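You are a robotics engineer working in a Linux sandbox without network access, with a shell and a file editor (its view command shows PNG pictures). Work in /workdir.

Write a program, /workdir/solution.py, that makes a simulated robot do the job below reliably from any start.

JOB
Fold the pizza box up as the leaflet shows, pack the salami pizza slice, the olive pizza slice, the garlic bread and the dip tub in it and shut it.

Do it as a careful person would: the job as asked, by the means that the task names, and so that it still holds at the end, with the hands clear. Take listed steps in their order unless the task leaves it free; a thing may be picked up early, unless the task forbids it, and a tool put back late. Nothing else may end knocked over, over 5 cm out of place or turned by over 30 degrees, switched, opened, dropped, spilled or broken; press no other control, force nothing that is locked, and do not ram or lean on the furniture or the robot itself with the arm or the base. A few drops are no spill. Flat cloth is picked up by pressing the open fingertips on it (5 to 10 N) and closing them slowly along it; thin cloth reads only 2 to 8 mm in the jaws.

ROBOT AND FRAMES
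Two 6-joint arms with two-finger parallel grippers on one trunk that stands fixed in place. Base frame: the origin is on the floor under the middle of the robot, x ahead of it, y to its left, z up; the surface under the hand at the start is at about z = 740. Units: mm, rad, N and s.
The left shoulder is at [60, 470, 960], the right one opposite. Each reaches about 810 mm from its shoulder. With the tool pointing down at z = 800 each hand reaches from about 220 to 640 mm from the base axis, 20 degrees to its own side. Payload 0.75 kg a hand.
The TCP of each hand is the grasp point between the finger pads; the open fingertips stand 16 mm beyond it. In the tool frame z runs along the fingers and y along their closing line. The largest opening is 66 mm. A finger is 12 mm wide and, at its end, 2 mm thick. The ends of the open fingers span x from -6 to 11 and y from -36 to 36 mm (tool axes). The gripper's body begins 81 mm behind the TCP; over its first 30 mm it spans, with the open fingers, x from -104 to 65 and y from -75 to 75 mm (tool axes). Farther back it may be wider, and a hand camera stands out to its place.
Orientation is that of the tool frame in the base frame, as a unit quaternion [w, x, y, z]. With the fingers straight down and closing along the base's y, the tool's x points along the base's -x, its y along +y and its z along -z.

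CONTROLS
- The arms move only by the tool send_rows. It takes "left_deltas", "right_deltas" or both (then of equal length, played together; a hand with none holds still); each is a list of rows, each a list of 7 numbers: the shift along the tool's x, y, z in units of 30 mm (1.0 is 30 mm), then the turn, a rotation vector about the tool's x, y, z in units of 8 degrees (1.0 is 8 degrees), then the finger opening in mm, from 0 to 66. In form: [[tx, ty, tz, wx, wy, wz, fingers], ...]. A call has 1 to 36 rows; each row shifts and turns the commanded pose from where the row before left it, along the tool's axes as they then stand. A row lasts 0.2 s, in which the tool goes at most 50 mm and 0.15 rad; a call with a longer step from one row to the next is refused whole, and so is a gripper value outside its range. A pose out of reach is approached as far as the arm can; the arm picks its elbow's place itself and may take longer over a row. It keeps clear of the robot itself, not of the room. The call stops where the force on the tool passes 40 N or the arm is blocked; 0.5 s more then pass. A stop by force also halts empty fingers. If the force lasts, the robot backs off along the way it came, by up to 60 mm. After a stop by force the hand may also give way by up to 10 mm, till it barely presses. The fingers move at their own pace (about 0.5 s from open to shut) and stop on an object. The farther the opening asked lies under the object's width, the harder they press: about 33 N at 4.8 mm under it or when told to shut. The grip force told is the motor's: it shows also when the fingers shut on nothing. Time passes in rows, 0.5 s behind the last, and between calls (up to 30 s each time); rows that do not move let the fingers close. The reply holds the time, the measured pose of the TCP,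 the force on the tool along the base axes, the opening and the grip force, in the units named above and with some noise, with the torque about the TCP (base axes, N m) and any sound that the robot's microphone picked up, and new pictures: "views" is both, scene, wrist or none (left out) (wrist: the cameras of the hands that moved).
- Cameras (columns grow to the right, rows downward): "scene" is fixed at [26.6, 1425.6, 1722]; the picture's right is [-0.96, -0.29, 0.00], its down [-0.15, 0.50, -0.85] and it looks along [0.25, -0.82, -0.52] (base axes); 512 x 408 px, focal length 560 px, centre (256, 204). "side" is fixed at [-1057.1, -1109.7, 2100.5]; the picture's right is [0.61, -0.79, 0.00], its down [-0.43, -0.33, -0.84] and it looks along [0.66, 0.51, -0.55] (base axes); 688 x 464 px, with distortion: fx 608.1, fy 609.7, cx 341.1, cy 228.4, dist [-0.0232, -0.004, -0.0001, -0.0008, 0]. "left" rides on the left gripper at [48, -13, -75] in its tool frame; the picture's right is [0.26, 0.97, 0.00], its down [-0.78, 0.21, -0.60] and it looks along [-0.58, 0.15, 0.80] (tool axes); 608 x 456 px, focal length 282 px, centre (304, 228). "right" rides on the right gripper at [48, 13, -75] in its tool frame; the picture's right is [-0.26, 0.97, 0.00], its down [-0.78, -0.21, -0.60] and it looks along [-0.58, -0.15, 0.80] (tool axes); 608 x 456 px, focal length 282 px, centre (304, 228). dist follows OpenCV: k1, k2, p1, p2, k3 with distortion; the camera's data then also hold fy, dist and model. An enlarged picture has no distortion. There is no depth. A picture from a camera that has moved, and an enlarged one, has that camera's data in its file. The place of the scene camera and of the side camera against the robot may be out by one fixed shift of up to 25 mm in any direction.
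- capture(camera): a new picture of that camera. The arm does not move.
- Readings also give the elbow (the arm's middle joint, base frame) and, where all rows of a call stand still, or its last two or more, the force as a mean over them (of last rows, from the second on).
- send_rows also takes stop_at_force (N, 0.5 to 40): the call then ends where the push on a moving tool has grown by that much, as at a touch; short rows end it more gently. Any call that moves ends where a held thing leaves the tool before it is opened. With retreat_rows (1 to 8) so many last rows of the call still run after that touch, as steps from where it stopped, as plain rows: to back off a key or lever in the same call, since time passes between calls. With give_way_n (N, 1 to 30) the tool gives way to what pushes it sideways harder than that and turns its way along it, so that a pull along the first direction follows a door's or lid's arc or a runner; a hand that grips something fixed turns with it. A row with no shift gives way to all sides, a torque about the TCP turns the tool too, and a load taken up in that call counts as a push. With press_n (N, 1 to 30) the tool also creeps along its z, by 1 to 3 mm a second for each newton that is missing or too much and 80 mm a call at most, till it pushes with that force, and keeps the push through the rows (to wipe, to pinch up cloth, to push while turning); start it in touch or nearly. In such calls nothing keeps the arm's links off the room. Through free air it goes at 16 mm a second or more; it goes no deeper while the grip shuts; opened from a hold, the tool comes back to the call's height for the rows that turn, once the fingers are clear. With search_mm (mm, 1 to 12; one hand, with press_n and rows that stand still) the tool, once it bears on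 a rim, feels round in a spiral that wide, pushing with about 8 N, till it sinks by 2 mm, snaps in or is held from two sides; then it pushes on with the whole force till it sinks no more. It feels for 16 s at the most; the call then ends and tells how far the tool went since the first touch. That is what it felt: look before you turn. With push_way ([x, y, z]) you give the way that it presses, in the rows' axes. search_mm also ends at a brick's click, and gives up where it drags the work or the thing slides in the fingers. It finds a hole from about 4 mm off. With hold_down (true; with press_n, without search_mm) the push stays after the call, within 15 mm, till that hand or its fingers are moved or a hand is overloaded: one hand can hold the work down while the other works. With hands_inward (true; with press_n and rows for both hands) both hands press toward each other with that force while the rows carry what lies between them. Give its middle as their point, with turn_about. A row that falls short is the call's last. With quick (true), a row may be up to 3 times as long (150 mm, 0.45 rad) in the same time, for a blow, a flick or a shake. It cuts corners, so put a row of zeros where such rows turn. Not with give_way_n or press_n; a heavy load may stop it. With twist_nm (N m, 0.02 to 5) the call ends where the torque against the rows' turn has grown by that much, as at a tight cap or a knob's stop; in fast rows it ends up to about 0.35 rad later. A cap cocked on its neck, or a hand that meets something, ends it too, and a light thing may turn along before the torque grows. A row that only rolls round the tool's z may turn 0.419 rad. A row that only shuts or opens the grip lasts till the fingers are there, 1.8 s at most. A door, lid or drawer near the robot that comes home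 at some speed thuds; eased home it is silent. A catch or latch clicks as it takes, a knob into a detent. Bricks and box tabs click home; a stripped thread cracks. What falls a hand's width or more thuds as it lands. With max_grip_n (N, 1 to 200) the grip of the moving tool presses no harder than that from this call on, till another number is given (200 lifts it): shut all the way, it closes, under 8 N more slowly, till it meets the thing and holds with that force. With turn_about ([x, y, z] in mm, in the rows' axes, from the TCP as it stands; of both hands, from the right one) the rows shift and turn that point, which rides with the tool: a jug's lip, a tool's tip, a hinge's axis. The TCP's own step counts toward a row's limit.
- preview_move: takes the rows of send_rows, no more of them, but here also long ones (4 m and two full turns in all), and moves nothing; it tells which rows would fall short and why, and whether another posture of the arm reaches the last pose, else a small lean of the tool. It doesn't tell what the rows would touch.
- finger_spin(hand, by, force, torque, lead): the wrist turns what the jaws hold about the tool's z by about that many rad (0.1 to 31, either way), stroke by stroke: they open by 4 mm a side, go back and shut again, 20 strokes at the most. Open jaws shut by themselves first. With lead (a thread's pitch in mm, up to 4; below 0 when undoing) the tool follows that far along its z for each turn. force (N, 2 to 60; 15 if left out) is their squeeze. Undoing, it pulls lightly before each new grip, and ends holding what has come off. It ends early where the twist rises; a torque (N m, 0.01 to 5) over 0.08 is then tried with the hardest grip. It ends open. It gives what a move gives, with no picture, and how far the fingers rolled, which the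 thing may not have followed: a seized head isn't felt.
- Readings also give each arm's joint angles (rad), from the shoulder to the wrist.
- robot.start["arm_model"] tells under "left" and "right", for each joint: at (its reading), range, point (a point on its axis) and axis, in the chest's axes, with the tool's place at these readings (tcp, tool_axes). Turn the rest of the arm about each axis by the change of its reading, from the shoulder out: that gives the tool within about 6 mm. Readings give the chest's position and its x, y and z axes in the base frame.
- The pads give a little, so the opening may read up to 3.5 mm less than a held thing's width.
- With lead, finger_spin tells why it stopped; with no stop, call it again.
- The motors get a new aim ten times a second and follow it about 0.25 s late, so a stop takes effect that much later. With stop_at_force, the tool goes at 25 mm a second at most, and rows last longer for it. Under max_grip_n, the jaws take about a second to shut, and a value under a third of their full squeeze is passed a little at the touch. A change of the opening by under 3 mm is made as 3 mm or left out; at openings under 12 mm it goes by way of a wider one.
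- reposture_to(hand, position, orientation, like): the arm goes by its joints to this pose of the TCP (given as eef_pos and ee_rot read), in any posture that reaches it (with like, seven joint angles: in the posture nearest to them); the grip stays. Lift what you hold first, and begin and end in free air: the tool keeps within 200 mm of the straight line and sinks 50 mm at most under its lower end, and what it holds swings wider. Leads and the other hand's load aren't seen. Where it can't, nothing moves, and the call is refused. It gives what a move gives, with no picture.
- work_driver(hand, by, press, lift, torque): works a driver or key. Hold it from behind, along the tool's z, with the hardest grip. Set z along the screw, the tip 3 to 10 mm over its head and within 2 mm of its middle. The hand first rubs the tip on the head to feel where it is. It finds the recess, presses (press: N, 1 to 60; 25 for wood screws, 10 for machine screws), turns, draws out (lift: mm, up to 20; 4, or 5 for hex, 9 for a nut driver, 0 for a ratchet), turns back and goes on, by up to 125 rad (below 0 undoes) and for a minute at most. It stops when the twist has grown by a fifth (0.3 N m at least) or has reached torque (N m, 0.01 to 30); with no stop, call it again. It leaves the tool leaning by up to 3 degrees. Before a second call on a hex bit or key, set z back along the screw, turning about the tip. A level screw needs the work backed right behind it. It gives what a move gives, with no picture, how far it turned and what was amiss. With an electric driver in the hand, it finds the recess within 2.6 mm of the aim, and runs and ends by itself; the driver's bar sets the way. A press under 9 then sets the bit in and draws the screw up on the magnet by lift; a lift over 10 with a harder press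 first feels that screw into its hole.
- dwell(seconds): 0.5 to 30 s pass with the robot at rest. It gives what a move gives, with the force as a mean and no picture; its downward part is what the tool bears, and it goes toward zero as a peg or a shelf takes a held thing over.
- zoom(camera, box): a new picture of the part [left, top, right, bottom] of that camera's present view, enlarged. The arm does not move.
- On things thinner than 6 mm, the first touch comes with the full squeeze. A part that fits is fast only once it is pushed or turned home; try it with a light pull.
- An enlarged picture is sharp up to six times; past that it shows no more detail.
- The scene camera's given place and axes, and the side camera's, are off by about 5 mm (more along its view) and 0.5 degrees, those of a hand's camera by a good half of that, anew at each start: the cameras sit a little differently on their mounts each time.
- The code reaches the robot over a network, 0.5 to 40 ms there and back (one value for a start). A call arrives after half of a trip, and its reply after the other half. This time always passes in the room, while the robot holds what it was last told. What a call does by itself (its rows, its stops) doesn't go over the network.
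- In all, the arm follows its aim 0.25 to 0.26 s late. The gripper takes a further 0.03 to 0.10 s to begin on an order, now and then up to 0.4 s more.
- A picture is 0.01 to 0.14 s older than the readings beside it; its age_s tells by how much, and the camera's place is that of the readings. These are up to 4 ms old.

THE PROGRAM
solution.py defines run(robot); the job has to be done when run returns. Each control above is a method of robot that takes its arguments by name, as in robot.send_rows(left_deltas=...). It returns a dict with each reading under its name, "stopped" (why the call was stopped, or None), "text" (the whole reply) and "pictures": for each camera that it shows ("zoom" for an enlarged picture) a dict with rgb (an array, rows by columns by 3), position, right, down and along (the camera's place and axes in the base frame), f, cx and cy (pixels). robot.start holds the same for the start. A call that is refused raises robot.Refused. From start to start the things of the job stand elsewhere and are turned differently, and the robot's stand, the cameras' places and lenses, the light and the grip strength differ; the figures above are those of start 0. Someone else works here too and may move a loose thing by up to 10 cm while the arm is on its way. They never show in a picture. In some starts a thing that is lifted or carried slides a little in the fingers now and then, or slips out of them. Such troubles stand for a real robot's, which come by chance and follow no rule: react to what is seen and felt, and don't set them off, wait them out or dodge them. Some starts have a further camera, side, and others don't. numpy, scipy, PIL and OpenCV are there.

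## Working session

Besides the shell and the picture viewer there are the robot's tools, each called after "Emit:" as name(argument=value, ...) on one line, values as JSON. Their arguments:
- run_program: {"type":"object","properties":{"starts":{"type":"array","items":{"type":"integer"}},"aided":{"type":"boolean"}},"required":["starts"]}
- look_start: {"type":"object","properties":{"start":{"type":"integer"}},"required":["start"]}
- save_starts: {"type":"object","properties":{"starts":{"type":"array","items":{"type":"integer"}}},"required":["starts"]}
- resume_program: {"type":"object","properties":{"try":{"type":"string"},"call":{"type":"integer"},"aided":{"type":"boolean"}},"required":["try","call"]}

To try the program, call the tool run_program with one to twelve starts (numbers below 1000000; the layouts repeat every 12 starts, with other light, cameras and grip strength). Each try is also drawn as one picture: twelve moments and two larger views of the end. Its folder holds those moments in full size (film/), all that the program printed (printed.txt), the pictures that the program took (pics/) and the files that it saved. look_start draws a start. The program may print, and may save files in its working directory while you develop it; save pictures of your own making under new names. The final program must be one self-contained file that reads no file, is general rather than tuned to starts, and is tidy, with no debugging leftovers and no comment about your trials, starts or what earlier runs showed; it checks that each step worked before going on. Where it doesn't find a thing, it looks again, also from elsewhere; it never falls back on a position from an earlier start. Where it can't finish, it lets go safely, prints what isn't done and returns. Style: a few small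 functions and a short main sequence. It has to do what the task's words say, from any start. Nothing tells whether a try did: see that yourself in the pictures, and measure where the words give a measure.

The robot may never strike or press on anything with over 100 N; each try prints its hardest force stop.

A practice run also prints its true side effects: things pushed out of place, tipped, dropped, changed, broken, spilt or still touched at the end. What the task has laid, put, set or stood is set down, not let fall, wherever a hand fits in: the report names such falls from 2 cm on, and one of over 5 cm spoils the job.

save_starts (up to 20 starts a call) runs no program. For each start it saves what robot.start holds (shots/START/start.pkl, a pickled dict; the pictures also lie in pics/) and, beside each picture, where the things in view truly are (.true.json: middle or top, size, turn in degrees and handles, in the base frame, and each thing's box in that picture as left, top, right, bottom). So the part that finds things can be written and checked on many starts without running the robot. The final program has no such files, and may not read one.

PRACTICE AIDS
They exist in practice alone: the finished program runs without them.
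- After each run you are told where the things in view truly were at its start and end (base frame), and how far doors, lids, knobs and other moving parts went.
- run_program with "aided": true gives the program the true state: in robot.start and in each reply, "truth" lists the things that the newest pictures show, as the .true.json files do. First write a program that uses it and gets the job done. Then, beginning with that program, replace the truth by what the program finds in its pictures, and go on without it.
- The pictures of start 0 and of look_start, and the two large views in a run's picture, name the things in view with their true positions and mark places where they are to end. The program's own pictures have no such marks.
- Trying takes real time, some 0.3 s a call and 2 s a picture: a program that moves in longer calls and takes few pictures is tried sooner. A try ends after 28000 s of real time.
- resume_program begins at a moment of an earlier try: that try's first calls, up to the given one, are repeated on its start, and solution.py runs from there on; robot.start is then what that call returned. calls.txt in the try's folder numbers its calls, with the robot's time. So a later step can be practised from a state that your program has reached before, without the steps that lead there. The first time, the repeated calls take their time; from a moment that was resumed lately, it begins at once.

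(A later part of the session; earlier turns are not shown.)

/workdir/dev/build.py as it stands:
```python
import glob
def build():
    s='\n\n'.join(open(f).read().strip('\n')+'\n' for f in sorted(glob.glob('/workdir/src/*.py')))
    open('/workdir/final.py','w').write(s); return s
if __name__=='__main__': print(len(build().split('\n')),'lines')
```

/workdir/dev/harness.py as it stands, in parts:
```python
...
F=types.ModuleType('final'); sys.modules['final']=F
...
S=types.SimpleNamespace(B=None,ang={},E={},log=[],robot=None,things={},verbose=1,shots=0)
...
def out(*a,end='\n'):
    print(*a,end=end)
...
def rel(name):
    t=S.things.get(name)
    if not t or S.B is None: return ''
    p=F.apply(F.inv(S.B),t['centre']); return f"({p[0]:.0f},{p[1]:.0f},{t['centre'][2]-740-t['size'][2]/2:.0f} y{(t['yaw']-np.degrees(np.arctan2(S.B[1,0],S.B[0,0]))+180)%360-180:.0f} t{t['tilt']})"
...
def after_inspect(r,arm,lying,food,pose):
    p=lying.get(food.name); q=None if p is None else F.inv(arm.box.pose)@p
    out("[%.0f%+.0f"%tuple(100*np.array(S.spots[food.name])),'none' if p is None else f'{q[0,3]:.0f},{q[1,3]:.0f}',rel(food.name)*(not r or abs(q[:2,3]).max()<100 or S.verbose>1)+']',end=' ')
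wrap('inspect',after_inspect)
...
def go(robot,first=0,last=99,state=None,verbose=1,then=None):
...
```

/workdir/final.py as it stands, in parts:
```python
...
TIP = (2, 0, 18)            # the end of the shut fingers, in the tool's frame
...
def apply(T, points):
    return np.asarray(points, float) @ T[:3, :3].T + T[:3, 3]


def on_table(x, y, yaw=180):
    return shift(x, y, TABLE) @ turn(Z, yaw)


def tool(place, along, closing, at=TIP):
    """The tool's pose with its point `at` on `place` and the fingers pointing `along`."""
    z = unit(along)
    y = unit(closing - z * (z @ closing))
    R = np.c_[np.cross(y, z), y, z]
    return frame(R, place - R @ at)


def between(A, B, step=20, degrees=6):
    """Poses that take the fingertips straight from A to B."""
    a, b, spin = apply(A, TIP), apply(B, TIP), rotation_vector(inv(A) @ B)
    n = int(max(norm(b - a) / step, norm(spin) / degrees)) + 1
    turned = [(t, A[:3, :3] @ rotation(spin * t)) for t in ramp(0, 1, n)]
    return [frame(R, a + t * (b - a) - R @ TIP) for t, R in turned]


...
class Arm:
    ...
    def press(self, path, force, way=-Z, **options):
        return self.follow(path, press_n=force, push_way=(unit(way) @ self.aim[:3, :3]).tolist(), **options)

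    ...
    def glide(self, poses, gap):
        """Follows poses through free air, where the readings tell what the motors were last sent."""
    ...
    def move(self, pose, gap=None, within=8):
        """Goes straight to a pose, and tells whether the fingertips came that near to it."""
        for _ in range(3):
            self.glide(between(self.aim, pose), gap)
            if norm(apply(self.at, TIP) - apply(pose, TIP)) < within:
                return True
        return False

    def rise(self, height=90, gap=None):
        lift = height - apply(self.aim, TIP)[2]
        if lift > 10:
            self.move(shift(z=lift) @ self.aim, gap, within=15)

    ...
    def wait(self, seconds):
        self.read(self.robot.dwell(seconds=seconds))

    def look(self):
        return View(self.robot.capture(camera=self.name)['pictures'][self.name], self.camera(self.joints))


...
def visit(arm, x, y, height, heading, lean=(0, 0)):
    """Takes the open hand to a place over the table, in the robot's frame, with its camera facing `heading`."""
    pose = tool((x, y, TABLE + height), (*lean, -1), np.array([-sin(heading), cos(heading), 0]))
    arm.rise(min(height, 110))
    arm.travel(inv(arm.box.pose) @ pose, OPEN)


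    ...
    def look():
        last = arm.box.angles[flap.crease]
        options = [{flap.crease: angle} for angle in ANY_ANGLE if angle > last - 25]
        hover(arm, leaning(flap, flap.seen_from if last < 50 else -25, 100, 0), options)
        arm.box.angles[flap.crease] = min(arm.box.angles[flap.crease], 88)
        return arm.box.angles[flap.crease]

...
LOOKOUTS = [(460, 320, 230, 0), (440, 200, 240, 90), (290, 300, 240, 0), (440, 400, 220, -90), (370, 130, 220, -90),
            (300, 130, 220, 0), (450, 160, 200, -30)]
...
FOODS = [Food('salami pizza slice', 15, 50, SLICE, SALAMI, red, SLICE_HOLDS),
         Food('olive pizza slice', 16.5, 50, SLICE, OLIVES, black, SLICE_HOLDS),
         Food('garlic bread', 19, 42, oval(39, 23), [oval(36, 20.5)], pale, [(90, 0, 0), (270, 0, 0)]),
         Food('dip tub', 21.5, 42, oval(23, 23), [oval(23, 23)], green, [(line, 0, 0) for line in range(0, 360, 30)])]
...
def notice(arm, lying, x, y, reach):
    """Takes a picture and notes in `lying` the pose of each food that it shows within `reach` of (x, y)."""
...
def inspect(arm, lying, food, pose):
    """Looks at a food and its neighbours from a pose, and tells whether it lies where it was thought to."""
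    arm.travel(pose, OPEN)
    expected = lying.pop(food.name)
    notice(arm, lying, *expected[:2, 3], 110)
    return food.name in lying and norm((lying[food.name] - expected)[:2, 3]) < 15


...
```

```bash
cd /workdir; sed -i 's/rel(food.name)\*(not r or/rel(food.name)*bool(not r or/' dev/harness.py; cat > solution.py <<'E'
import sys; sys.path.insert(0,'/workdir/dev')
from harness import *
import harness
from numpy.linalg import inv
def gf(a): return f"{a.opening:.1f}/{S.robot.last['left_grip_force']:.0f}"
def then(left,right):
    a=left; sh,tu,Z,X,Y,TIP=F.shift,F.turn,F.Z,F.X,F.Y,F.TIP
    left.box.pose=F.on_table(345,30); S.B=S.E['left']@left.box.pose; harness.boxframe=lambda r,B:B
    lying={}; F.visit(a,*F.LOOKOUTS[0]); F.notice(a,lying,470,210,290)
    def err(pose): return ','.join(f'{x:.1f}' for x in F.apply(a.at,TIP)-F.apply(pose,TIP))
    for k,cfgs in ((1,[(-12,0,180,None),(-12,0,180,-1),(-24,0,180,None),(-24,0,180,0),(-36,0,180,None),(-24,0,180,3)]),):
        food=F.FOODS[k]; home=None
        for pitch,roll,line,dz in cfgs:
            grip=tu(Z,line)@tu(X,pitch)@tu(Y,roll)@F.tool((0,0,0),-Z,X,(0,0,10))
            grip=sh(z=-F.apply(grip,list(F.product((-6,6),(-26,26),TIP[2:])))[:,2].min())@grip
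            a.rise(80)
            for h in (80,35):
                if food.name not in lying: return
                F.inspect(a,lying,food,sh(z=h)@inv(a.box.pose)@lying[food.name]@grip)
            pose=inv(a.box.pose)@lying[food.name]@grip
            if home is None: home=inv(a.box.pose)@lying[food.name]
            out('\n',pitch,roll,dz,end=' ')
            a.move(sh(z=22)@pose,within=1.5); out(err(sh(z=22)@pose),end=' ')
            if dz is None:
                a.glide(F.between(a.aim,sh(z=5)@pose,6),66); out(err(sh(z=5)@pose),end=' ')
                for p in (6,6): a.press([(a.aim,66)]*3,p); out('P',err(pose),end=' ')
                dz=F.apply(a.at,TIP)[2]-F.apply(pose,TIP)[2]+.5; a.move(sh(z=45)@pose)
            pose=sh(z=dz)@pose
            a.glide(F.between(a.aim,pose,6),66); out('G',err(pose),end=' ')
            for _ in range(2): a.glide([pose],66); out(err(pose),end=' ')
            a.grip(0,4); out('|',gf(a),end=' ')
            for _ in range(5):
                a.wait(.5); out(gf(a),end=' ')
                if a.opening<43: break
            out(err(pose),end=' ')
            if a.opening>=43:
                a.glide(F.between(pose,sh(z=18)@pose,6),0); a.wait(3); a.look(); out('UP',gf(a),rel(food.name),end=' ')
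                if a.opening>40:
                    a.move(sh(z=18+dz)@home@grip); a.move(sh(z=dz+1)@home@grip,within=2); lying[food.name]=a.box.pose@home
            a.grip(62)
def run(robot): go(robot,0,0,None,verbose=1,then=then)
E
```

```text
(no output)
```

Emit:
run_program(starts=[20,18], aided=true)

```text
start 20: the program ran to its end; ended at 208 s after 149 calls; force stops 0; side effects: none; picture: runs/081_start20/film.png
truly, at the start (base frame, mm): pizza box middle [399.0, -27.0, 741.0], turned -175.0 degrees; salami pizza slice middle [669.0, 290.0, 762.0], turned -174.0 degrees; pizza box inside top [400.0, -28.0, 743.0], turned -175.0 degrees; olive pizza slice middle [577.0, 267.0, 762.0], turned 1.0 degrees; garlic bread middle [485.0, 272.0, 761.0], turned 99.0 degrees; dip tub middle [407.0, 268.0, 763.0], turned 93.0 degrees; pizza box right side middle [279.0, -37.0, 741.0], turned to 0.0 degrees (shut 90.0, open 0.0); pizza box right front ear middle [268.0, 90.0, 741.0], turned to -0.0 degrees (shut 90.0, open 0.0); pizza board middle [547.0, 275.0, 746.0], turned 93.0 degrees; pizza box right back ear middle [290.0, -162.0, 741.0], turned to 0.0 degrees (shut 90.0, open 0.0); pizza box front wall middle [388.0, 99.0, 741.0], turned to -0.0 degrees (shut 90.0, open 0.0); pizza box wall top middle [386.0, 126.0, 741.0], turned to 0.0 degrees (shut 90.0, open 0.0); pizza box back wall middle [410.0, -152.0, 741.0], turned to -0.0 degrees (shut 90.0, open 0.0); pizza box inner wall middle [384.0, 153.0, 741.0], turned to 0.0 degrees (shut 90.0, open 0.0); pizza box left side middle [520.0, -16.0, 741.0], turned to 0.0 degrees (shut 90.0, open 0.0); pizza box left front ear middle [508.0, 111.0, 741.0], turned to -0.0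 degrees (shut 90.0, open 0.0)
truly, at the end (base frame, mm): pizza box middle [357.0, -155.0, 741.0], turned 179.0 degrees; salami pizza slice middle [675.0, 290.0, 762.0], turned -174.0 degrees; pizza box inside top [357.0, -157.0, 743.0], turned 179.0 degrees; olive pizza slice middle [574.0, 335.0, 764.0], turned 2.0 degrees; garlic bread middle [491.0, 272.0, 761.0], turned 99.0 degrees; dip tub middle [413.0, 268.0, 763.0], turned 92.0 degrees; pizza board middle [555.0, 275.0, 746.0], turned 93.0 degrees; pizza box lid middle [353.0, -401.0, 742.0], turned to -0.0 degrees (shut 90.0, open 0.0); pizza box lid flap middle [350.0, -517.0, 742.0], turned to 0.3 degrees (shut 90.0, open 0.0); pizza box left lid wing middle [463.0, -407.0, 742.0], turned to 0.6 degrees (shut 90.0, open 0.0); pizza box right lid wing middle [242.0, -402.0, 742.0], turned to 0.2 degrees (shut 90.0, open 0.0); pizza box back wall middle [355.0, -281.0, 742.0], turned to 0.0 degrees (shut 90.0, open 0.0); pizza box left back ear middle [475.0, -283.0, 742.0], turned to 0.3 degrees (shut 90.0, open 0.0); pizza box right back ear middle [235.0, -278.0, 742.0], turned to 0.2 degrees (shut 90.0, open 0.0); pizza box left front ear middle [480.0, -30.0, 742.0], turned to 0.0 degrees (shut 90.0, open 0.0); pizza box inner wall middle [361.0, 25.0, 742.0], turned to 0.0 degrees (shut 90.0, open 0.0)
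truly, parts that move: pizza box right side turns from 90 (shut) to 0 (open) degrees: 0 at the start, 0 to 0.2 on the way, 0.2 at the end; pizza box right front ear turns from 90 (shut) to 0 (open) degrees: -0 at the start, -0 to -0 on the way, 0 at the end; pizza box right back ear turns from 90 (shut) to 0 (open) degrees: 0 at the start, 0 to 0.2 on the way, 0.2 at the end; pizza box front wall turns from 90 (shut) to 0 (open) degrees: -0 at the start, -0 to 0.2 on the way, 0 at the end; pizza box wall top turns from 90 (shut) to 0 (open) degrees: 0 at the start, 0 to 0 on the way, 0 at the end; pizza box back wall turns from 90 (shut) to 0 (open) degrees: -0 at the start, -0.1 to 0.1 on the way, 0 at the end; pizza box inner wall turns from 90 (shut) to 0 (open) degrees: 0 at the start, 0 to 0 on the way, 0 at the end; pizza box left side turns from 90 (shut) to 0 (open) degrees: 0 at the start, 0 to 0.4 on the way, 0.4 at the end
[e6,-4,0] 
== s0 @47 (357,-155,179) 
[85+12 -229,-235 ] [84+12 -229,-235 ] 
 -12 0 None 1.4,-0.6,-4.3 1.6,-0.4,-0.9 P -1.0,-0.5,-0.5 P -1.3,-0.3,-0.7 G -2.1,1.3,5.8 -1.5,0.4,2.4 -0.4,-0.2,-0.2 | 53.6/0 48.1/10 47.1/2 46.5/2 46.5/2 46.5/1 -0.3,0.0,-0.2 UP 42.9/2 (-226,-237,21 y-179 t15) [85+12 -233,-256 (-233,-252,12 y-178 t0)] [84+12 -234,-256 ] 
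 -12 0 -1 -0.6,-0.8,0.0 G 0.4,2.0,3.3 -2.0,0.3,1.5 -0.3,-0.5,0.8 | 54.1/1 43.9/1 35.6/6 1.4,-0.6,0.7 [86+12 -233,-271 (-232,-267,12 y-176 t0)] [86+12 -233,-270 ] 
 -24 0 None -0.3,-1.3,0.1 -1.0,1.2,1.8 P -0.6,0.7,0.1 P -0.8,0.8,-0.0 G 1.1,-1.6,0.3 1.1,-1.6,0.0 -0.7,1.6,0.9 | 53.3/0 41.1/3 1.3,0.5,-0.2 [87+12 -232,-280 ] [85+12 -232,-280 ] 
 -24 0 0 0.4,-0.3,-0.4 G -1.4,-0.4,0.3 -1.7,0.0,0.3 -1.4,0.8,2.1 | 54.3/0 46.3/2 44.2/2 43.9/2 43.9/2 43.9/2 -3.6,2.8,1.8  >>124 ['stopped in row 4 (left hand): the held thing left the tool; the comman'] UP 0.0/13 (-224,-283,12 y-176 t0) [75+12 -226,-294 (-225,-283,12 y-178 t0)] [79+12 -225,-288 ] 
 -36 0 None -1.1,0.2,1.9 -3.9,2.0,6.3 P -3.8,1.1,1.1 P -4.3,1.2,1.0 G -0.6,-0.7,3.2 1.5,-1.4,-0.1 2.0,-1.5,0.0 | 52.8/2 39.8/2 -1.7,0.4,-0.2 [43+0 none (-226,-299,14 y-178 t24)] 172s

start 18: the program ran to its end; ended at 271 s after 203 calls; force stops 0; side effects: none; picture: runs/081_start18/film.png
truly, at the start (base frame, mm): pizza box middle [447.0, -327.0, 741.0], turned -173.0 degrees; salami pizza slice middle [643.0, 251.0, 762.0], turned 166.0 degrees; pizza box inside top [448.0, -328.0, 743.0], turned -173.0 degrees; olive pizza slice middle [548.0, 261.0, 762.0], turned -19.0 degrees; garlic bread middle [463.0, 297.0, 761.0], turned 79.0 degrees; dip tub middle [388.0, 320.0, 763.0], turned 73.0 degrees; pizza board middle [523.0, 278.0, 746.0], turned 73.0 degrees; pizza box inner wall middle [424.0, -148.0, 741.0], turned to 0.0 degrees (shut 90.0, open 0.0); pizza box right front ear middle [311.0, -216.0, 741.0], turned to -0.0 degrees (shut 90.0, open 0.0); pizza box wall top middle [428.0, -175.0, 741.0], turned to -0.0 degrees (shut 90.0, open 0.0); pizza box front wall middle [431.0, -202.0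, 741.0], turned to -0.0 degrees (shut 90.0, open 0.0); pizza box left front ear middle [550.0, -185.0, 741.0], turned to -0.0 degrees (shut 90.0, open 0.0); pizza box right side middle [328.0, -342.0, 741.0], turned to 0.0 degrees (shut 90.0, open 0.0); pizza box left side middle [567.0, -311.0, 741.0], turned to 0.0 degrees (shut 90.0, open 0.0)
truly, at the end (base frame, mm): pizza box middle [337.0, -155.0, 742.0], turned 178.0 degrees; salami pizza slice middle [641.0, 252.0, 762.0], turned 166.0 degrees; pizza box inside top [337.0, -157.0, 743.0], turned 178.0 degrees; olive pizza slice middle [546.0, 260.0, 762.0], turned -21.0 degrees; garlic bread middle [461.0, 298.0, 761.0], turned 79.0 degrees; dip tub middle [386.0, 321.0, 763.0], turned 73.0 degrees; pizza board middle [520.0, 280.0, 746.0], turned 73.0 degrees; pizza box lid middle [329.0, -401.0, 741.0], turned to 0.1 degrees (shut 90.0, open 0.0); pizza box left lid wing middle [440.0, -408.0, 742.0], turned to 0.6 degrees (shut 90.0, open 0.0); pizza box lid flap middle [325.0, -517.0, 742.0], turned to 0.2 degrees (shut 90.0, open 0.0); pizza box left front ear middle [462.0, -31.0, 742.0], turned to 0.1 degrees (shut 90.0, open 0.0); pizza box inner wall middle [343.0, 25.0, 742.0], turned to 0.0 degrees (shut 90.0, open 0.0); pizza box right lid wing middle [218.0, -401.0, 742.0], turned to 0.5 degrees (shut 90.0, open 0.0); pizza box back wall middle [333.0, -281.0, 742.0], turned to -0.1 degrees (shut 90.0, open 0.0); pizza box left back ear middle [454.0, -284.0, 742.0], turned to 0.2 degrees (shut 90.0, open 0.0); pizza box wall top middle [342.0, -2.0, 742.0], turned to 0.0 degrees (shut 90.0, open 0.0)
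truly, parts that move: pizza box inner wall turns from 90 (shut) to 0 (open) degrees: 0 at the start, 0 to 0 on the way, 0 at the end; pizza box right front ear turns from 90 (shut) to 0 (open) degrees: -0 at the start, -0 to -0 on the way, 0 at the end; pizza box wall top turns from 90 (shut) to 0 (open) degrees: -0 at the start, -0 to -0 on the way, 0 at the end; pizza box front wall turns from 90 (shut) to 0 (open) degrees: -0 at the start, -0 to -0 on the way, 0 at the end; pizza box left front ear turns from 90 (shut) to 0 (open) degrees: -0 at the start, -0 to 0.1 on the way, 0.1 at the end; pizza box right side turns from 90 (shut) to 0 (open) degrees: 0 at the start, 0 to 0.1 on the way, 0.1 at the end; pizza box left side turns from 90 (shut) to 0 (open) degrees: 0 at the start, 0 to 0.2 on the way, 0.1 at the end; pizza box right back ear turns from 90 (shut) to 0 (open) degrees: 0 at the start, 0 to 0.2 on the way, 0.2 at the end
[e-0,-6,2] [e-0,-6,2] 
== s0 @63 (337,-155,178) 
[82+12 -201,-228 ] [80+12 -200,-228 ] 
 -12 0 None -1.0,-0.2,0.8 0.3,-0.6,-0.0 P 1.0,-0.2,0.7 P 0.8,-0.1,0.7 G 0.4,0.3,2.3 -1.1,0.6,-0.0 0.8,-1.4,-0.6 | 52.5/4 48.5/1 48.4/2 48.4/2 48.4/2 48.4/2 -1.4,-0.7,3.3 UP 48.4/2 (-197,-225,25 y160 t1) [82+12 -200,-225 ] [84+12 -200,-226 ] 
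 -12 0 -1 -0.5,0.3,1.4 G -0.0,-0.1,1.6 -0.9,0.4,1.1 -0.7,0.4,1.1 | 50.6/1 41.0/1 -0.8,0.8,1.2 [85+12 -203,-238 ] [84+12 -203,-238 ] 
 -24 0 None 0.3,-0.9,-0.2 -2.8,-0.2,5.9 P -5.3,0.5,1.8 P -5.4,0.7,1.7 G 1.7,-1.4,2.4 2.0,-1.2,-0.7 1.5,-0.8,-0.9 | 54.0/0 48.8/11 47.5/3 47.5/3 47.5/3 47.5/4 -1.0,-0.9,-0.7 UP 47.3/2 (-199,-235,26 y161 t1) [86+12 -199,-227 ] [84+12 -199,-228 ] 
 -24 0 0 -0.2,0.6,-0.8 G 0.5,-0.6,1.6 -2.5,1.0,1.0 -2.7,1.0,1.0 | 55.8/0 47.7/3 45.0/1 43.8/3 43.7/4 43.7/3 -3.1,2.6,1.8 UP 43.7/3 (-196,-227,23 y155 t1) [80+12 -201,-231 ] [81+12 -202,-232 ] 
 -36 0 None 2.2,0.4,-2.6 -1.4,2.2,1.4 P -2.6,2.1,1.9 P -2.9,2.1,1.9 G 1.6,-1.4,0.1 0.1,-0.4,-0.2 -0.3,-0.1,-0.1 | 53.8/7 49.4/4 49.0/3 48.9/3 49.0/2 49.0/2 -0.4,0.3,-0.4  >>178 ['stopped in row 4 (left hand): the held thing left the tool; the comman'] UP 0.0/25 (-200,-265,11 y174 t0) [83+12 -202,-269 (-200,-265,12 y175 t0)] [84+12 -202,-269 ] 
 -24 0 3 0.4,-1.0,0.1 G -0.5,1.3,-1.2 -3.5,2.0,-1.4 -2.0,1.3,-1.0 | 53.2/0 49.0/1 47.5/3 47.3/3 47.3/3 47.5/3 1.3,-0.4,-0.6 UP 47.3/2 (-198,-263,27 y174 t1) 226s
```

```bash
cd /workdir; ls; wc -l src/*; cat src/a_core.py src/b_model.py
```

```text
dev
final.py
pics
runs
shots
solution.py
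src
start0
tmp
  103 src/a_core.py
   66 src/b_model.py
  165 src/c_vision.py
  161 src/d_arm.py
  101 src/e_look.py
  301 src/f_fold.py
  206 src/g_food.py
  132 src/h_steps.py
 1235 total
"""Folds the pizza box as the leaflet shows, packs the four foods in it and shuts it.

Lengths are in mm and angles in degrees, except for the joints (rad).  The box's frame has its origin under the
middle of its floor, x toward the robot ("near"), y toward the lid ("back") and z up.
"""
from collections import namedtuple
from itertools import cycle, product
from types import SimpleNamespace

import cv2
import numpy as np
from numpy.linalg import inv, norm
from scipy.optimize import least_squares
from scipy.spatial.transform import Rotation

TABLE = 740
BOARD = 752                 # top of the board that the food lies on
TABLE_EDGE = 265            # nearer to the robot than this there may be no table
BOARD_EDGE = 150            # farther to the left than this the board with the food may lie
CARD = 3                    # thickness of the card
OPEN = 66                   # widest opening of the fingers
TIP = (2, 0, 18)            # the end of the shut fingers, in the tool's frame
X, Y, Z = np.eye(3)


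class NotDone(Exception):
    """A step could not be finished."""


# ---------------------------------------------------------------- frames

def sin(degrees):
    return np.sin(np.radians(degrees))


def cos(degrees):
    return np.cos(np.radians(degrees))


def unit(v):
    return np.asarray(v, float) / norm(v, axis=-1, keepdims=True)


def rotation(vector):
    return Rotation.from_rotvec(vector, degrees=True).as_matrix()


def rotation_vector(T):
    return Rotation.from_matrix(T[:3, :3]).as_rotvec(degrees=True)


def frame(axes, origin):
    T = np.eye(4)
    T[:3, :3], T[:3, 3] = axes, origin
    return T


def shift(x=0, y=0, z=0):
    return frame(np.eye(3), (x, y, z))


def turn(axis, degrees, point=(0, 0, 0)):
    R = rotation(unit(axis) * degrees)
    return frame(R, point - R @ point)


def nudge(d):
    """The frame of a shift and a rotation vector, given as six numbers."""
    return frame(rotation(d[3:]), d[:3])


def six(T):
    return np.r_[T[:3, 3], rotation_vector(T)]


def apply(T, points):
    return np.asarray(points, float) @ T[:3, :3].T + T[:3, 3]


def on_table(x, y, yaw=180):
    return shift(x, y, TABLE) @ turn(Z, yaw)


def tool(place, along, closing, at=TIP):
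    """The tool's pose with its point `at` on `place` and the fingers pointing `along`."""
    z = unit(along)
    y = unit(closing - z * (z @ closing))
    R = np.c_[np.cross(y, z), y, z]
    return frame(R, place - R @ at)


def between(A, B, step=20, degrees=6):
    """Poses that take the fingertips straight from A to B."""
    a, b, spin = apply(A, TIP), apply(B, TIP), rotation_vector(inv(A) @ B)
    n = int(max(norm(b - a) / step, norm(spin) / degrees)) + 1
    turned = [(t, A[:3, :3] @ rotation(spin * t)) for t in ramp(0, 1, n)]
    return [frame(R, a + t * (b - a) - R @ TIP) for t, R in turned]


def ramp(start, end, n):
    return np.linspace(start, end, n + 1)[1:]


# ---------------------------------------------------------------- the shape of the box

def mirrored(half):
    return [(-x, y) for x, y in half[::-1]]


def make_panels():
    """For each panel of the flat blank: the panel it hangs on, a point and the axis of its crease, and its outline."""
    halves = {'floor': (None, (0, 0), X, [(96.5, -101.7), (96.5, 101.7)]),
              'front': ('floor', (0, -101.7), -X, [(98.2, -151.1), (98.2, -101.7)]),
              'wall top': ('front', (0, -149.6), -X, [(94.2, -156.4), (94.2, -151.1)]),
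              'inner wall': ('wall top', (0, -156.4), -X,
                             [(36, -204), (38, -207.2), (68, -207.2), (70, -204), (90.8, -204), (94, -156.4)]),
              'back': ('floor', (0, 101.7), X, [(96.8, 101.7), (96.8, 151.3)]),
              'lid': ('back', (0, 149.8), X, [(93.3, 151.3), (93.3, 344.5)]),
              'lid flap': ('lid', (0, 343), X, [(87.8, 344.5), (76, 383.5)])}
    panels = {name: (*hinge, half + mirrored(half)) for name, (*hinge, half) in halves.items()}
    side = [(96.5, -99.7), (144.8, -99.7), (144.8, 99.7), (96.5, 99.7)]
    front_ear = [(100.5, -159.5), (132.8, -159.5), (142.8, -139.5), (142.8, -99.7), (100.5, -99.7)]
    back_ear = [(100.5, 99.7), (142.8, 99.7), (142.8, 135), (132.8, 153.7), (100.5, 153.7)]
    wing = [(93.3, 156), (102, 159), (111.8, 166), (122, 181), (132.4, 200), (132.4, 321.7), (93.3, 337)]
    for s, end, place in ((1, 'near', list), (-1, 'far', mirrored)):
        panels[end + ' side'] = ('floor', (s * 96.5, 0), -s * Y, place(side))
        panels[end + ' front ear'] = (end + ' side', (0, -98.2), -X, place(front_ear))
        panels[end + ' back ear'] = (end + ' side', (0, 98.2), X, place(back_ear))
        panels[end + ' wing'] = ('lid', (s * 91.7, 0), -s * Y, place(wing))
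    return panels


def make_rims():
    """Points along the edges of both faces of each panel: place, direction and the panel's number."""
    rims = []
    for k, (*_, outline) in enumerate(PANELS.values()):
        for a, b in zip(np.array(outline), np.roll(outline, -1, 0)):
            n = int(norm(b - a) / 5)
            rims += [(*(a + (b - a) * (i + .5) / n), z, *unit(b - a), 0, k) for i in range(n) for z in (0, CARD)]
    rims = np.array(rims)
    return rims[:, :3], rims[:, 3:6], rims[:, 6].astype(int)


def make_sheet():
    """A map of the flat blank, two cells to the mm: bit k is set where panel k lies."""
    sheet = np.zeros((1600, 1600), np.int32)
    for k, (*_, outline) in enumerate(PANELS.values()):
        sheet |= cv2.fillPoly(np.zeros_like(sheet), [np.int32(np.array(outline) * 2 + 800.5)], 1 << k)
    return sheet


def panel_frames(angles):
    """Where each panel of the flat blank has gone when the creases are bent by these angles."""
    frames = {None: np.eye(4)}
    for name, (parent, point, axis, _) in PANELS.items():
        frames[name] = frames[parent] @ turn(axis, angles[name], (*point, CARD / 2))
    return {name: frames[name] for name in PANELS}


def hangs_on(name):
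    return [] if name is None else [name] + hangs_on(PANELS[name][0])


PANELS = make_panels()
RIM_POINTS, RIM_DIRECTIONS, RIM_PANELS = make_rims()
SHEET = make_sheet()
MOVED_BY = np.array([[crease in hangs_on(name) for crease in PANELS] for name in PANELS])
```

```bash
cd /workdir; cat src/d_arm.py src/g_food.py
```

```text
# ---------------------------------------------------------------- the arms

JOINTS = [0, 1, 3, 4, 5, 6]
SLACK = np.radians([.17, .95, .48, .14, .3, .23])       # by how much friction holds each joint back
PLAY = np.array([.05, .05, .4, .1, .1, .15])


class Arm:
    """One arm and its camera.  It takes and tells poses in the box's frame."""

    def __init__(self, robot, name, box):
        model, chest = robot.start['arm_model'][name], np.array(robot.start['chest position'])
        self.robot, self.name, self.box = robot, name, box
        self.zero, self.limits = np.array(model['at'])[JOINTS], np.array(model['range'])[JOINTS].T
        self.pivots, self.axes = np.array(model['point'])[JOINTS] + chest, unit(np.array(model['axis'])[JOINTS])
        self.home = frame(Rotation.from_matrix(np.transpose(model['tool_axes'])).as_matrix(), model['tcp'] + chest)
        self.errors = np.zeros(18)      # of the joints' readings, the arm's base and the camera's mount
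        self.gap, self.clicks = OPEN, 0
        self.read(robot.start)
        self.mount = inv(self.reading) @ camera_frame(robot.start['pictures'][name])
        self.start_afresh()

    def read(self, reply):
        w, x, y, z = reply[self.name + '_ee_rot']
        self.reading = frame(Rotation.from_quat([x, y, z, w]).as_matrix(), reply[self.name + '_eef_pos'])
        self.joints = self.solve(self.reading, np.array(reply[self.name + '_joint angles'])[JOINTS])[0]
        self.opening = reply[self.name + '_finger_gap']
        self.clicks += reply['text'].count('click')
        return reply

    def start_afresh(self):
        self.aimed, self.sent, self.lag, self.target = self.joints, self.joints, np.zeros(6), self.pose(self.joints)

    def chain(self, joints):
        """The tool's pose at these joint readings, and how it moves with each of them."""
        T, pivots, axes = np.eye(4), [], []
        turns = Rotation.from_rotvec(self.axes * (joints - self.zero)[:, None]).as_matrix()
        for R, pivot, axis in zip(turns, self.pivots, self.axes):
            pivots.append(apply(T, pivot))
            axes.append(T[:3, :3] @ axis)
            T = T @ frame(R, pivot - R @ pivot)
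        T = T @ self.home
        return T, np.c_[np.cross(axes, T[:3, 3] - pivots), 200 * np.array(axes)].T

    def solve(self, T, joints):
        """The joint readings for a tool pose, found from a guess, and how far they fall short."""
        for _ in range(40):
            now, J = self.chain(joints)
            miss = np.r_[T[:3, 3] - now[:3, 3], 200 * np.radians(rotation_vector(T @ inv(now)))]
            if norm(miss) < .02:
                break
            step = np.linalg.solve(J.T @ J + 4 * np.eye(6), J.T @ miss)
            joints = np.clip(joints + step * min(1, .4 / abs(step).max()), *self.limits)
        return joints, norm(miss)

    def base(self):
        return shift(*self.pivots[1]) @ nudge(self.errors[6:12]) @ shift(*-self.pivots[1])

    def pose(self, joints):
        """Where the tool truly is, in the robot's frame."""
        return self.base() @ self.chain(joints + np.radians(self.errors[:6]))[0]

    def camera(self, joints):
        return self.pose(joints) @ nudge(self.errors[12:]) @ self.mount

    def reach(self, pose, guess):
        offsets = np.radians(self.errors[:6])
        joints, miss = self.solve(inv(self.base()) @ self.box.pose @ pose, guess + offsets)
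        return joints - offsets, miss

    def posture(self, pose):
        """The joints for a pose, elbow up and wrist down, and how far they fall short."""
        x, y, _ = apply(self.box.pose @ pose, TIP) - self.pivots[1]
        waist = np.arctan2(y, x) * self.axes[0, 2]
        found = [self.reach(pose, np.array([waist, .3, 1.4, 0, 1.3, roll])) for roll in (0, -2, 2)]
        return min(found, key=lambda f: f[1] + .1 * abs(f[0][3]) + .01 * abs(f[0][5]))

    def manages(self, poses, joints):
        """Whether the arm can follow these poses from a posture, with some play left in each joint."""
        for pose in poses:
            joints, miss = self.reach(pose, joints)
            if miss > .5 or (np.minimum(joints - self.limits[0], self.limits[1] - joints) < PLAY).any():
                return False
        return True

    @property
    def aim(self):
        return inv(self.box.pose) @ self.target

    @property
    def at(self):
        return inv(self.box.pose) @ self.pose(self.joints)

    def rows(self, path, pressing):
        """Rows for send_rows; each joint is sent ahead by its slack, on the side that it is moving to."""
        rows, last = [], self.chain(self.sent)[0]
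        for pose, self.gap in path:
            joints = self.reach(pose, self.aimed)[0]
            if not pressing:
                self.lag = np.clip(self.lag + (joints - self.aimed) / np.radians(.12), -1, 1)
            self.aimed, self.sent, self.target = joints, joints + SLACK * self.lag, self.box.pose @ pose
            for step in between(last, self.chain(self.sent)[0], 44, 8):
                rows.append([*(six(inv(last) @ step) / np.repeat([30, 8], 3)).tolist(), float(self.gap)])
                last = step
        return rows

    def follow(self, path, **options):
        """Plays a list of (pose, opening) and tells whether the arm got through it."""
        rows = self.rows(path, 'press_n' in options)
        for k in range(0, len(rows), 36):
            reply = self.read(self.robot.send_rows(**{self.name + '_deltas': rows[k:k + 36]}, **options))
            if reply['stopped'] or 'out of reach' in reply['text']:
                self.start_afresh()
                return False
        return True

    def press(self, path, force, way=-Z, **options):
        return self.follow(path, press_n=force, push_way=(unit(way) @ self.aim[:3, :3]).tolist(), **options)

    def grip(self, gap, force=200):
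        return self.follow([(self.aim, gap)] * 2, max_grip_n=force)

    def glide(self, poses, gap):
        """Follows poses through free air, where the readings tell what the motors were last sent."""
        before = self.joints
        if not self.follow([(pose, self.gap if gap is None else gap) for pose in poses]):
            return False
        moved = (abs(self.lag) > .99) & (abs(self.joints - before) > np.radians(.3))
        self.aimed, self.sent = self.joints, np.where(moved, self.joints + SLACK * self.lag, self.sent)
        self.lag = np.clip((self.sent - self.joints) / SLACK, -1, 1)
        return True

    def move(self, pose, gap=None, within=8):
        """Goes straight to a pose, and tells whether the fingertips came that near to it."""
        for _ in range(3):
            self.glide(between(self.aim, pose), gap)
            if norm(apply(self.at, TIP) - apply(pose, TIP)) < within:
                return True
        return False

    def rise(self, height=90, gap=None):
        lift = height - apply(self.aim, TIP)[2]
        if lift > 10:
            self.move(shift(z=lift) @ self.aim, gap, within=15)

    def travel(self, pose, gap=None):
        """Goes to a pose, the fingertips on a straight line and the wrist turning as its joints allow."""
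        goal, end = self.posture(pose)[0], apply(pose, TIP)
        for _ in range(3):
            start, path = apply(self.aim, TIP), []
            for t in ramp(0, 1, int(max(norm(end - start) / 30, norm(goal - self.aimed) / .12)) + 1):
                R = (inv(self.box.pose) @ self.pose(self.aimed + t * (goal - self.aimed)))[:3, :3]
                path.append(frame(R, start + t * (end - start) - R @ TIP))
            if self.glide(path, gap):
                return

    def wait(self, seconds):
        self.read(self.robot.dwell(seconds=seconds))

    def look(self):
        return View(self.robot.capture(camera=self.name)['pictures'][self.name], self.camera(self.joints))
# ---------------------------------------------------------------- the food

Food = namedtuple('Food', 'name top width outline marks tint holds')
LOOKOUTS = [(460, 320, 230, 0), (440, 200, 240, 90), (290, 300, 240, 0), (440, 400, 220, -90), (370, 130, 220, -90),
            (300, 130, 220, 0), (450, 160, 200, -30)]
CORNERS = [(41, -39), (-41, -39), (41, 43), (-41, 43)]


def oval(a, b, x=0, y=0):
    return np.array([(x + a * cos(t), y + b * sin(t), 0) for t in range(0, 360, 10)])


def soft(value, no, yes):
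    return np.clip((value - no) / (yes - no), 0, 1)


def hue(r, g, b):
    """Near 0 for yellow and near 1 for red, whatever the camera's saturation."""
    return np.log(r / g) / np.maximum(np.log(r / b), .3)


def red(r, g, b):
    return soft(hue(r, g, b), .5, .72)


def black(r, g, b):
    return soft(r / cv2.dilate(r, np.ones((13, 13))), .85, .6) * soft(cv2.blur(np.log(r / b), (13, 13)), .15, .3)


def pale(r, g, b):
    return soft(hue(r, g, b), .36, .26) * soft(np.log(r / b), .16, .26)


def green(r, g, b):
    return soft(np.log(g / r), .1, .3)


# A food's frame lies under its middle, and it is known by marks of one tint on its top.  A hold is the heading of
# the closing line, the best pitch and a handicap.  A slice is a wedge: it slips unless the pads' own edges bear on it.
SLICE = np.array([(0, -42, 0)] + [(82 * sin(t), 82 * cos(t) - 42, 0) for t in range(-28, 29, 7)])
SLICE_HOLDS = [(180, -12, 0), (0, 20, 40)]
SALAMI = [oval(9.5, 9.5, x, y) for x, y in ((-11, 8), (15.5, 10), (1, -14))]
OLIVES = [oval(5.3, 5.3, x, y) for x, y in ((-17.5, 10), (-1, 13), (16, 11.5), (-7, -4), (8, -2.5), (0, -19.5))]
FOODS = [Food('salami pizza slice', 15, 50, SLICE, SALAMI, red, SLICE_HOLDS),
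         Food('olive pizza slice', 16.5, 50, SLICE, OLIVES, black, SLICE_HOLDS),
         Food('garlic bread', 19, 42, oval(39, 23), [oval(36, 20.5)], pale, [(90, 0, 0), (270, 0, 0)]),
         Food('dip tub', 21.5, 42, oval(23, 23), [oval(23, 23)], green, [(line, 0, 0) for line in range(0, 360, 30)])]


def stencil(food, yaw):
    """Weights, one to the mm, that give the share of tint on a food's marks less the share just around them."""
    marks = [np.int32((apply(turn(Z, yaw), mark)[:, :2] + 45) * 16) + 6 for mark in food.marks]
    on = cv2.resize(cv2.fillPoly(np.zeros((364, 364), 'f4'), marks, 1, shift=2), (91, 91), interpolation=cv2.INTER_AREA)
    around = cv2.dilate(on, cv2.getStructuringElement(cv2.MORPH_ELLIPSE, (9, 9))) - on
    return on / on.sum() - around / around.sum()


def ground_under(view, food, pose):
    """The height of what a food lies on: the board, or else the table or the box's floor."""
    radius = norm(food.outline, axis=1).max() + 6
    ring = view.project(apply(inv(view.camera) @ pose, oval(radius, radius)))
    on_board = pose[1, 3] > BOARD_EDGE and view.sample(view.tone, ring[None]).sum() > 0
    return BOARD if on_board else TABLE + CARD / 2


def spot(view, food, x, y, reach):
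    """The food's pose in the robot's frame if the picture shows it within `reach` of (x, y), else None."""
    def match(ground, yaws):
        steps = np.arange(-reach - 45, reach + 46)
        plane = np.dstack([*np.meshgrid(x + steps, y + steps), np.full((len(steps),) * 2, ground)])
        pixels = view.project(apply(inv(view.camera), plane + food.top * Z))
        tint = food.tint(*cv2.split(view.sample(view.rgb, pixels) + 1e-3))
        found = [(cv2.minMaxLoc(cv2.matchTemplate(tint, stencil(food, yaw), cv2.TM_CCORR)), yaw) for yaw in yaws]
        (_, score, _, (column, row)), yaw = max(found, key=lambda f: f[0][1])
        return score, yaw, shift(*plane[row + 45, column + 45]) @ turn(Z, yaw)

    _, yaw, pose = match(BOARD, range(0, 360, 10))
    score, _, pose = match(ground_under(view, food, pose), range(yaw - 6, yaw + 7))
    spot.score = score
    return pose if score > .55 else None


def notice(arm, lying, x, y, reach):
    """Takes a picture and notes in `lying` the pose of each food that it shows within `reach` of (x, y)."""
    view = arm.look()
    for food in FOODS:
        pose = spot(view, food, x, y, reach)
        if pose is not None:
            lying[food.name] = pose


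def inspect(arm, lying, food, pose):
    """Looks at a food and its neighbours from a pose, and tells whether it lies where it was thought to."""
    arm.travel(pose, OPEN)
    expected = lying.pop(food.name)
    notice(arm, lying, *expected[:2, 3], 110)
    return food.name in lying and norm((lying[food.name] - expected)[:2, 3]) < 15


def grips(food, outward):
    """The tool's poses on a food, the surest first; `outward` is the way in which the arm stretches."""
    found = []
    for (line, best, handicap), pitch, roll in product(food.holds, range(-28, 25, 4), (0, 3, -3, 6, -6, 9, -9)):
        grip = turn(Z, line) @ turn(X, pitch) @ turn(Y, roll) @ tool((0, 0, 0), -Z, X, (0, 0, 10))
        heights = apply(grip, list(product((-6, 6), (-26, 26), TIP[2:])))[:, 2]
        too_high = max(np.ptp(heights) + 7 - food.top, 0)
        doubt = handicap + abs(pitch - best) + 3 * abs(roll) + 10 * too_high + 2 * grip[:3, 0] @ outward
        found.append((doubt, shift(z=-heights.min()) @ grip))
    return [grip for _, grip in sorted(found, key=lambda f: f[0])]


def keep_off(points, outlines):
    return all(cv2.pointPolygonTest(np.float32(outline[:, :2]), point[:2].tolist(), True) < -1
               for outline in outlines for point in points)


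def has_room(pose, gap, outlines):
    """Whether the fingers keep off the box's walls and off the foods with these outlines."""
    fingers = apply(pose, [(x, side * (gap / 2 + 2 + depth / 3), TIP[2] - depth) for depth in range(0, 80, 5)
                           for x in (-3 - .38 * depth, 2, 7 + .33 * depth) for side in (-1, 1)])
    at_wall = abs(abs(fingers[fingers[:, 2] < 55, :2]).max(1) - 99) < 11
    return not at_wall.any() and keep_off(fingers[fingers[:, 2] < fingers[:, 2].min() + 20], outlines)


def places(food, outlines):
    """Poses for a food in the free corners of the box, those first that leave most room around it."""
    for x, y in CORNERS:
        found = []
        for yaw in range(0, 360, 15):
            outline = apply(turn(Z, yaw), food.outline)
            middle = (x, y, CARD) - (outline.min(0) + outline.max(0)) / 2
            room = min(norm(outline + middle, axis=1).min(), 15) - np.ptp(outline, axis=0).max()
            if keep_off([middle, *(outline + middle)], outlines):
                found.append((room, shift(*middle) @ turn(Z, yaw)))
        yield from (pose for _, pose in sorted(found, key=lambda f: -f[0]))


def way_in(start, end):
    """A food's poses on its way into the box: low over the board, higher only at the walls."""
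    return [shift(z=np.interp(abs(pose[:2, 3]).max(), (160, 200), (62, 42)) - pose[2, 3]) @ pose
            for pose in (start, *between(start, end, 15))]


def plan(arm, lying, food):
    """The food's pose, a grip on it and a free place in the box that the arm can lay it in with that grip."""
    poses = {name: inv(arm.box.pose) @ pose for name, pose in lying.items()}
    others = [apply(poses[other.name], other.outline) for other in FOODS if other is not food and other.name in poses]
    start, ends = poses[food.name], list(places(food, others))
    for grip in grips(food, -unit(apply(inv(lying[food.name]), arm.pivots[1]) * (1, 1, 0))):
        high = shift(z=80) @ start @ grip
        joints, miss = arm.posture(high)
        if miss < .5 and has_room(start @ grip, OPEN, others) and arm.manages([high, start @ grip], joints):
            for end in ends:
                way = (*way_in(start, end), end)
                if has_room(end @ grip, food.width + 10, others) and arm.manages([pose @ grip for pose in way], joints):
                    return start, grip, end


def take(arm, pose, least):
    """Closes softly on a food and lifts it a little; tells whether it stays firm in the fingers, at least this wide."""
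    def settles():
        for _ in range(6):
            before = arm.opening
            arm.wait(.7)
            if not least < arm.opening < before - .3:
                return least < arm.opening < OPEN - 3
        return False

    arm.travel(shift(z=30) @ pose)
    arm.move(shift(z=22) @ pose, within=1.5)
    arm.glide(between(arm.aim, pose, 6), OPEN)
    if norm(apply(arm.at, TIP) - apply(pose, TIP)) > 5 or not arm.move(pose, within=2):
        return False
    arm.grip(0, 4)
    if not settles():
        return False
    width = arm.opening
    if bring(arm, [shift(z=z) @ pose for z in (0, 5, 10, 15)], least) and settles() and arm.opening > width - 2:
        return True
    arm.move(shift(z=3) @ pose, min(arm.opening, width))
    return False


def put_in(arm, lying, food):
    """One try at laying a food in the box; tells whether there was a way to try."""
    arm.rise(80)
    for height in (80, 35, 0):
        way = plan(arm, lying, food)
        if way is None:
            return False
        start, grip, end = way
        if height and not inspect(arm, lying, food, shift(z=height) @ start @ grip):
            return True
    least = food.width - 7
    if take(arm, start @ grip, least) and bring(arm, [pose @ grip for pose in way_in(start, end)], least):
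        arm.move(shift(z=25) @ end @ grip, within=2)
        arm.move(shift(z=2) @ end @ grip, within=2)
    lying[food.name] = arm.pose(arm.joints) @ inv(grip)
    arm.grip(np.clip(arm.opening + 8, food.width + 10, OPEN))
    arm.rise(75)
    inspect(arm, lying, food, shift(z=10) @ arm.aim)
    return True


def is_packed(box, lying, food):
    return food.name in lying and abs(apply(inv(box.pose) @ lying[food.name], food.outline)[:, :2]).max() < 92
```

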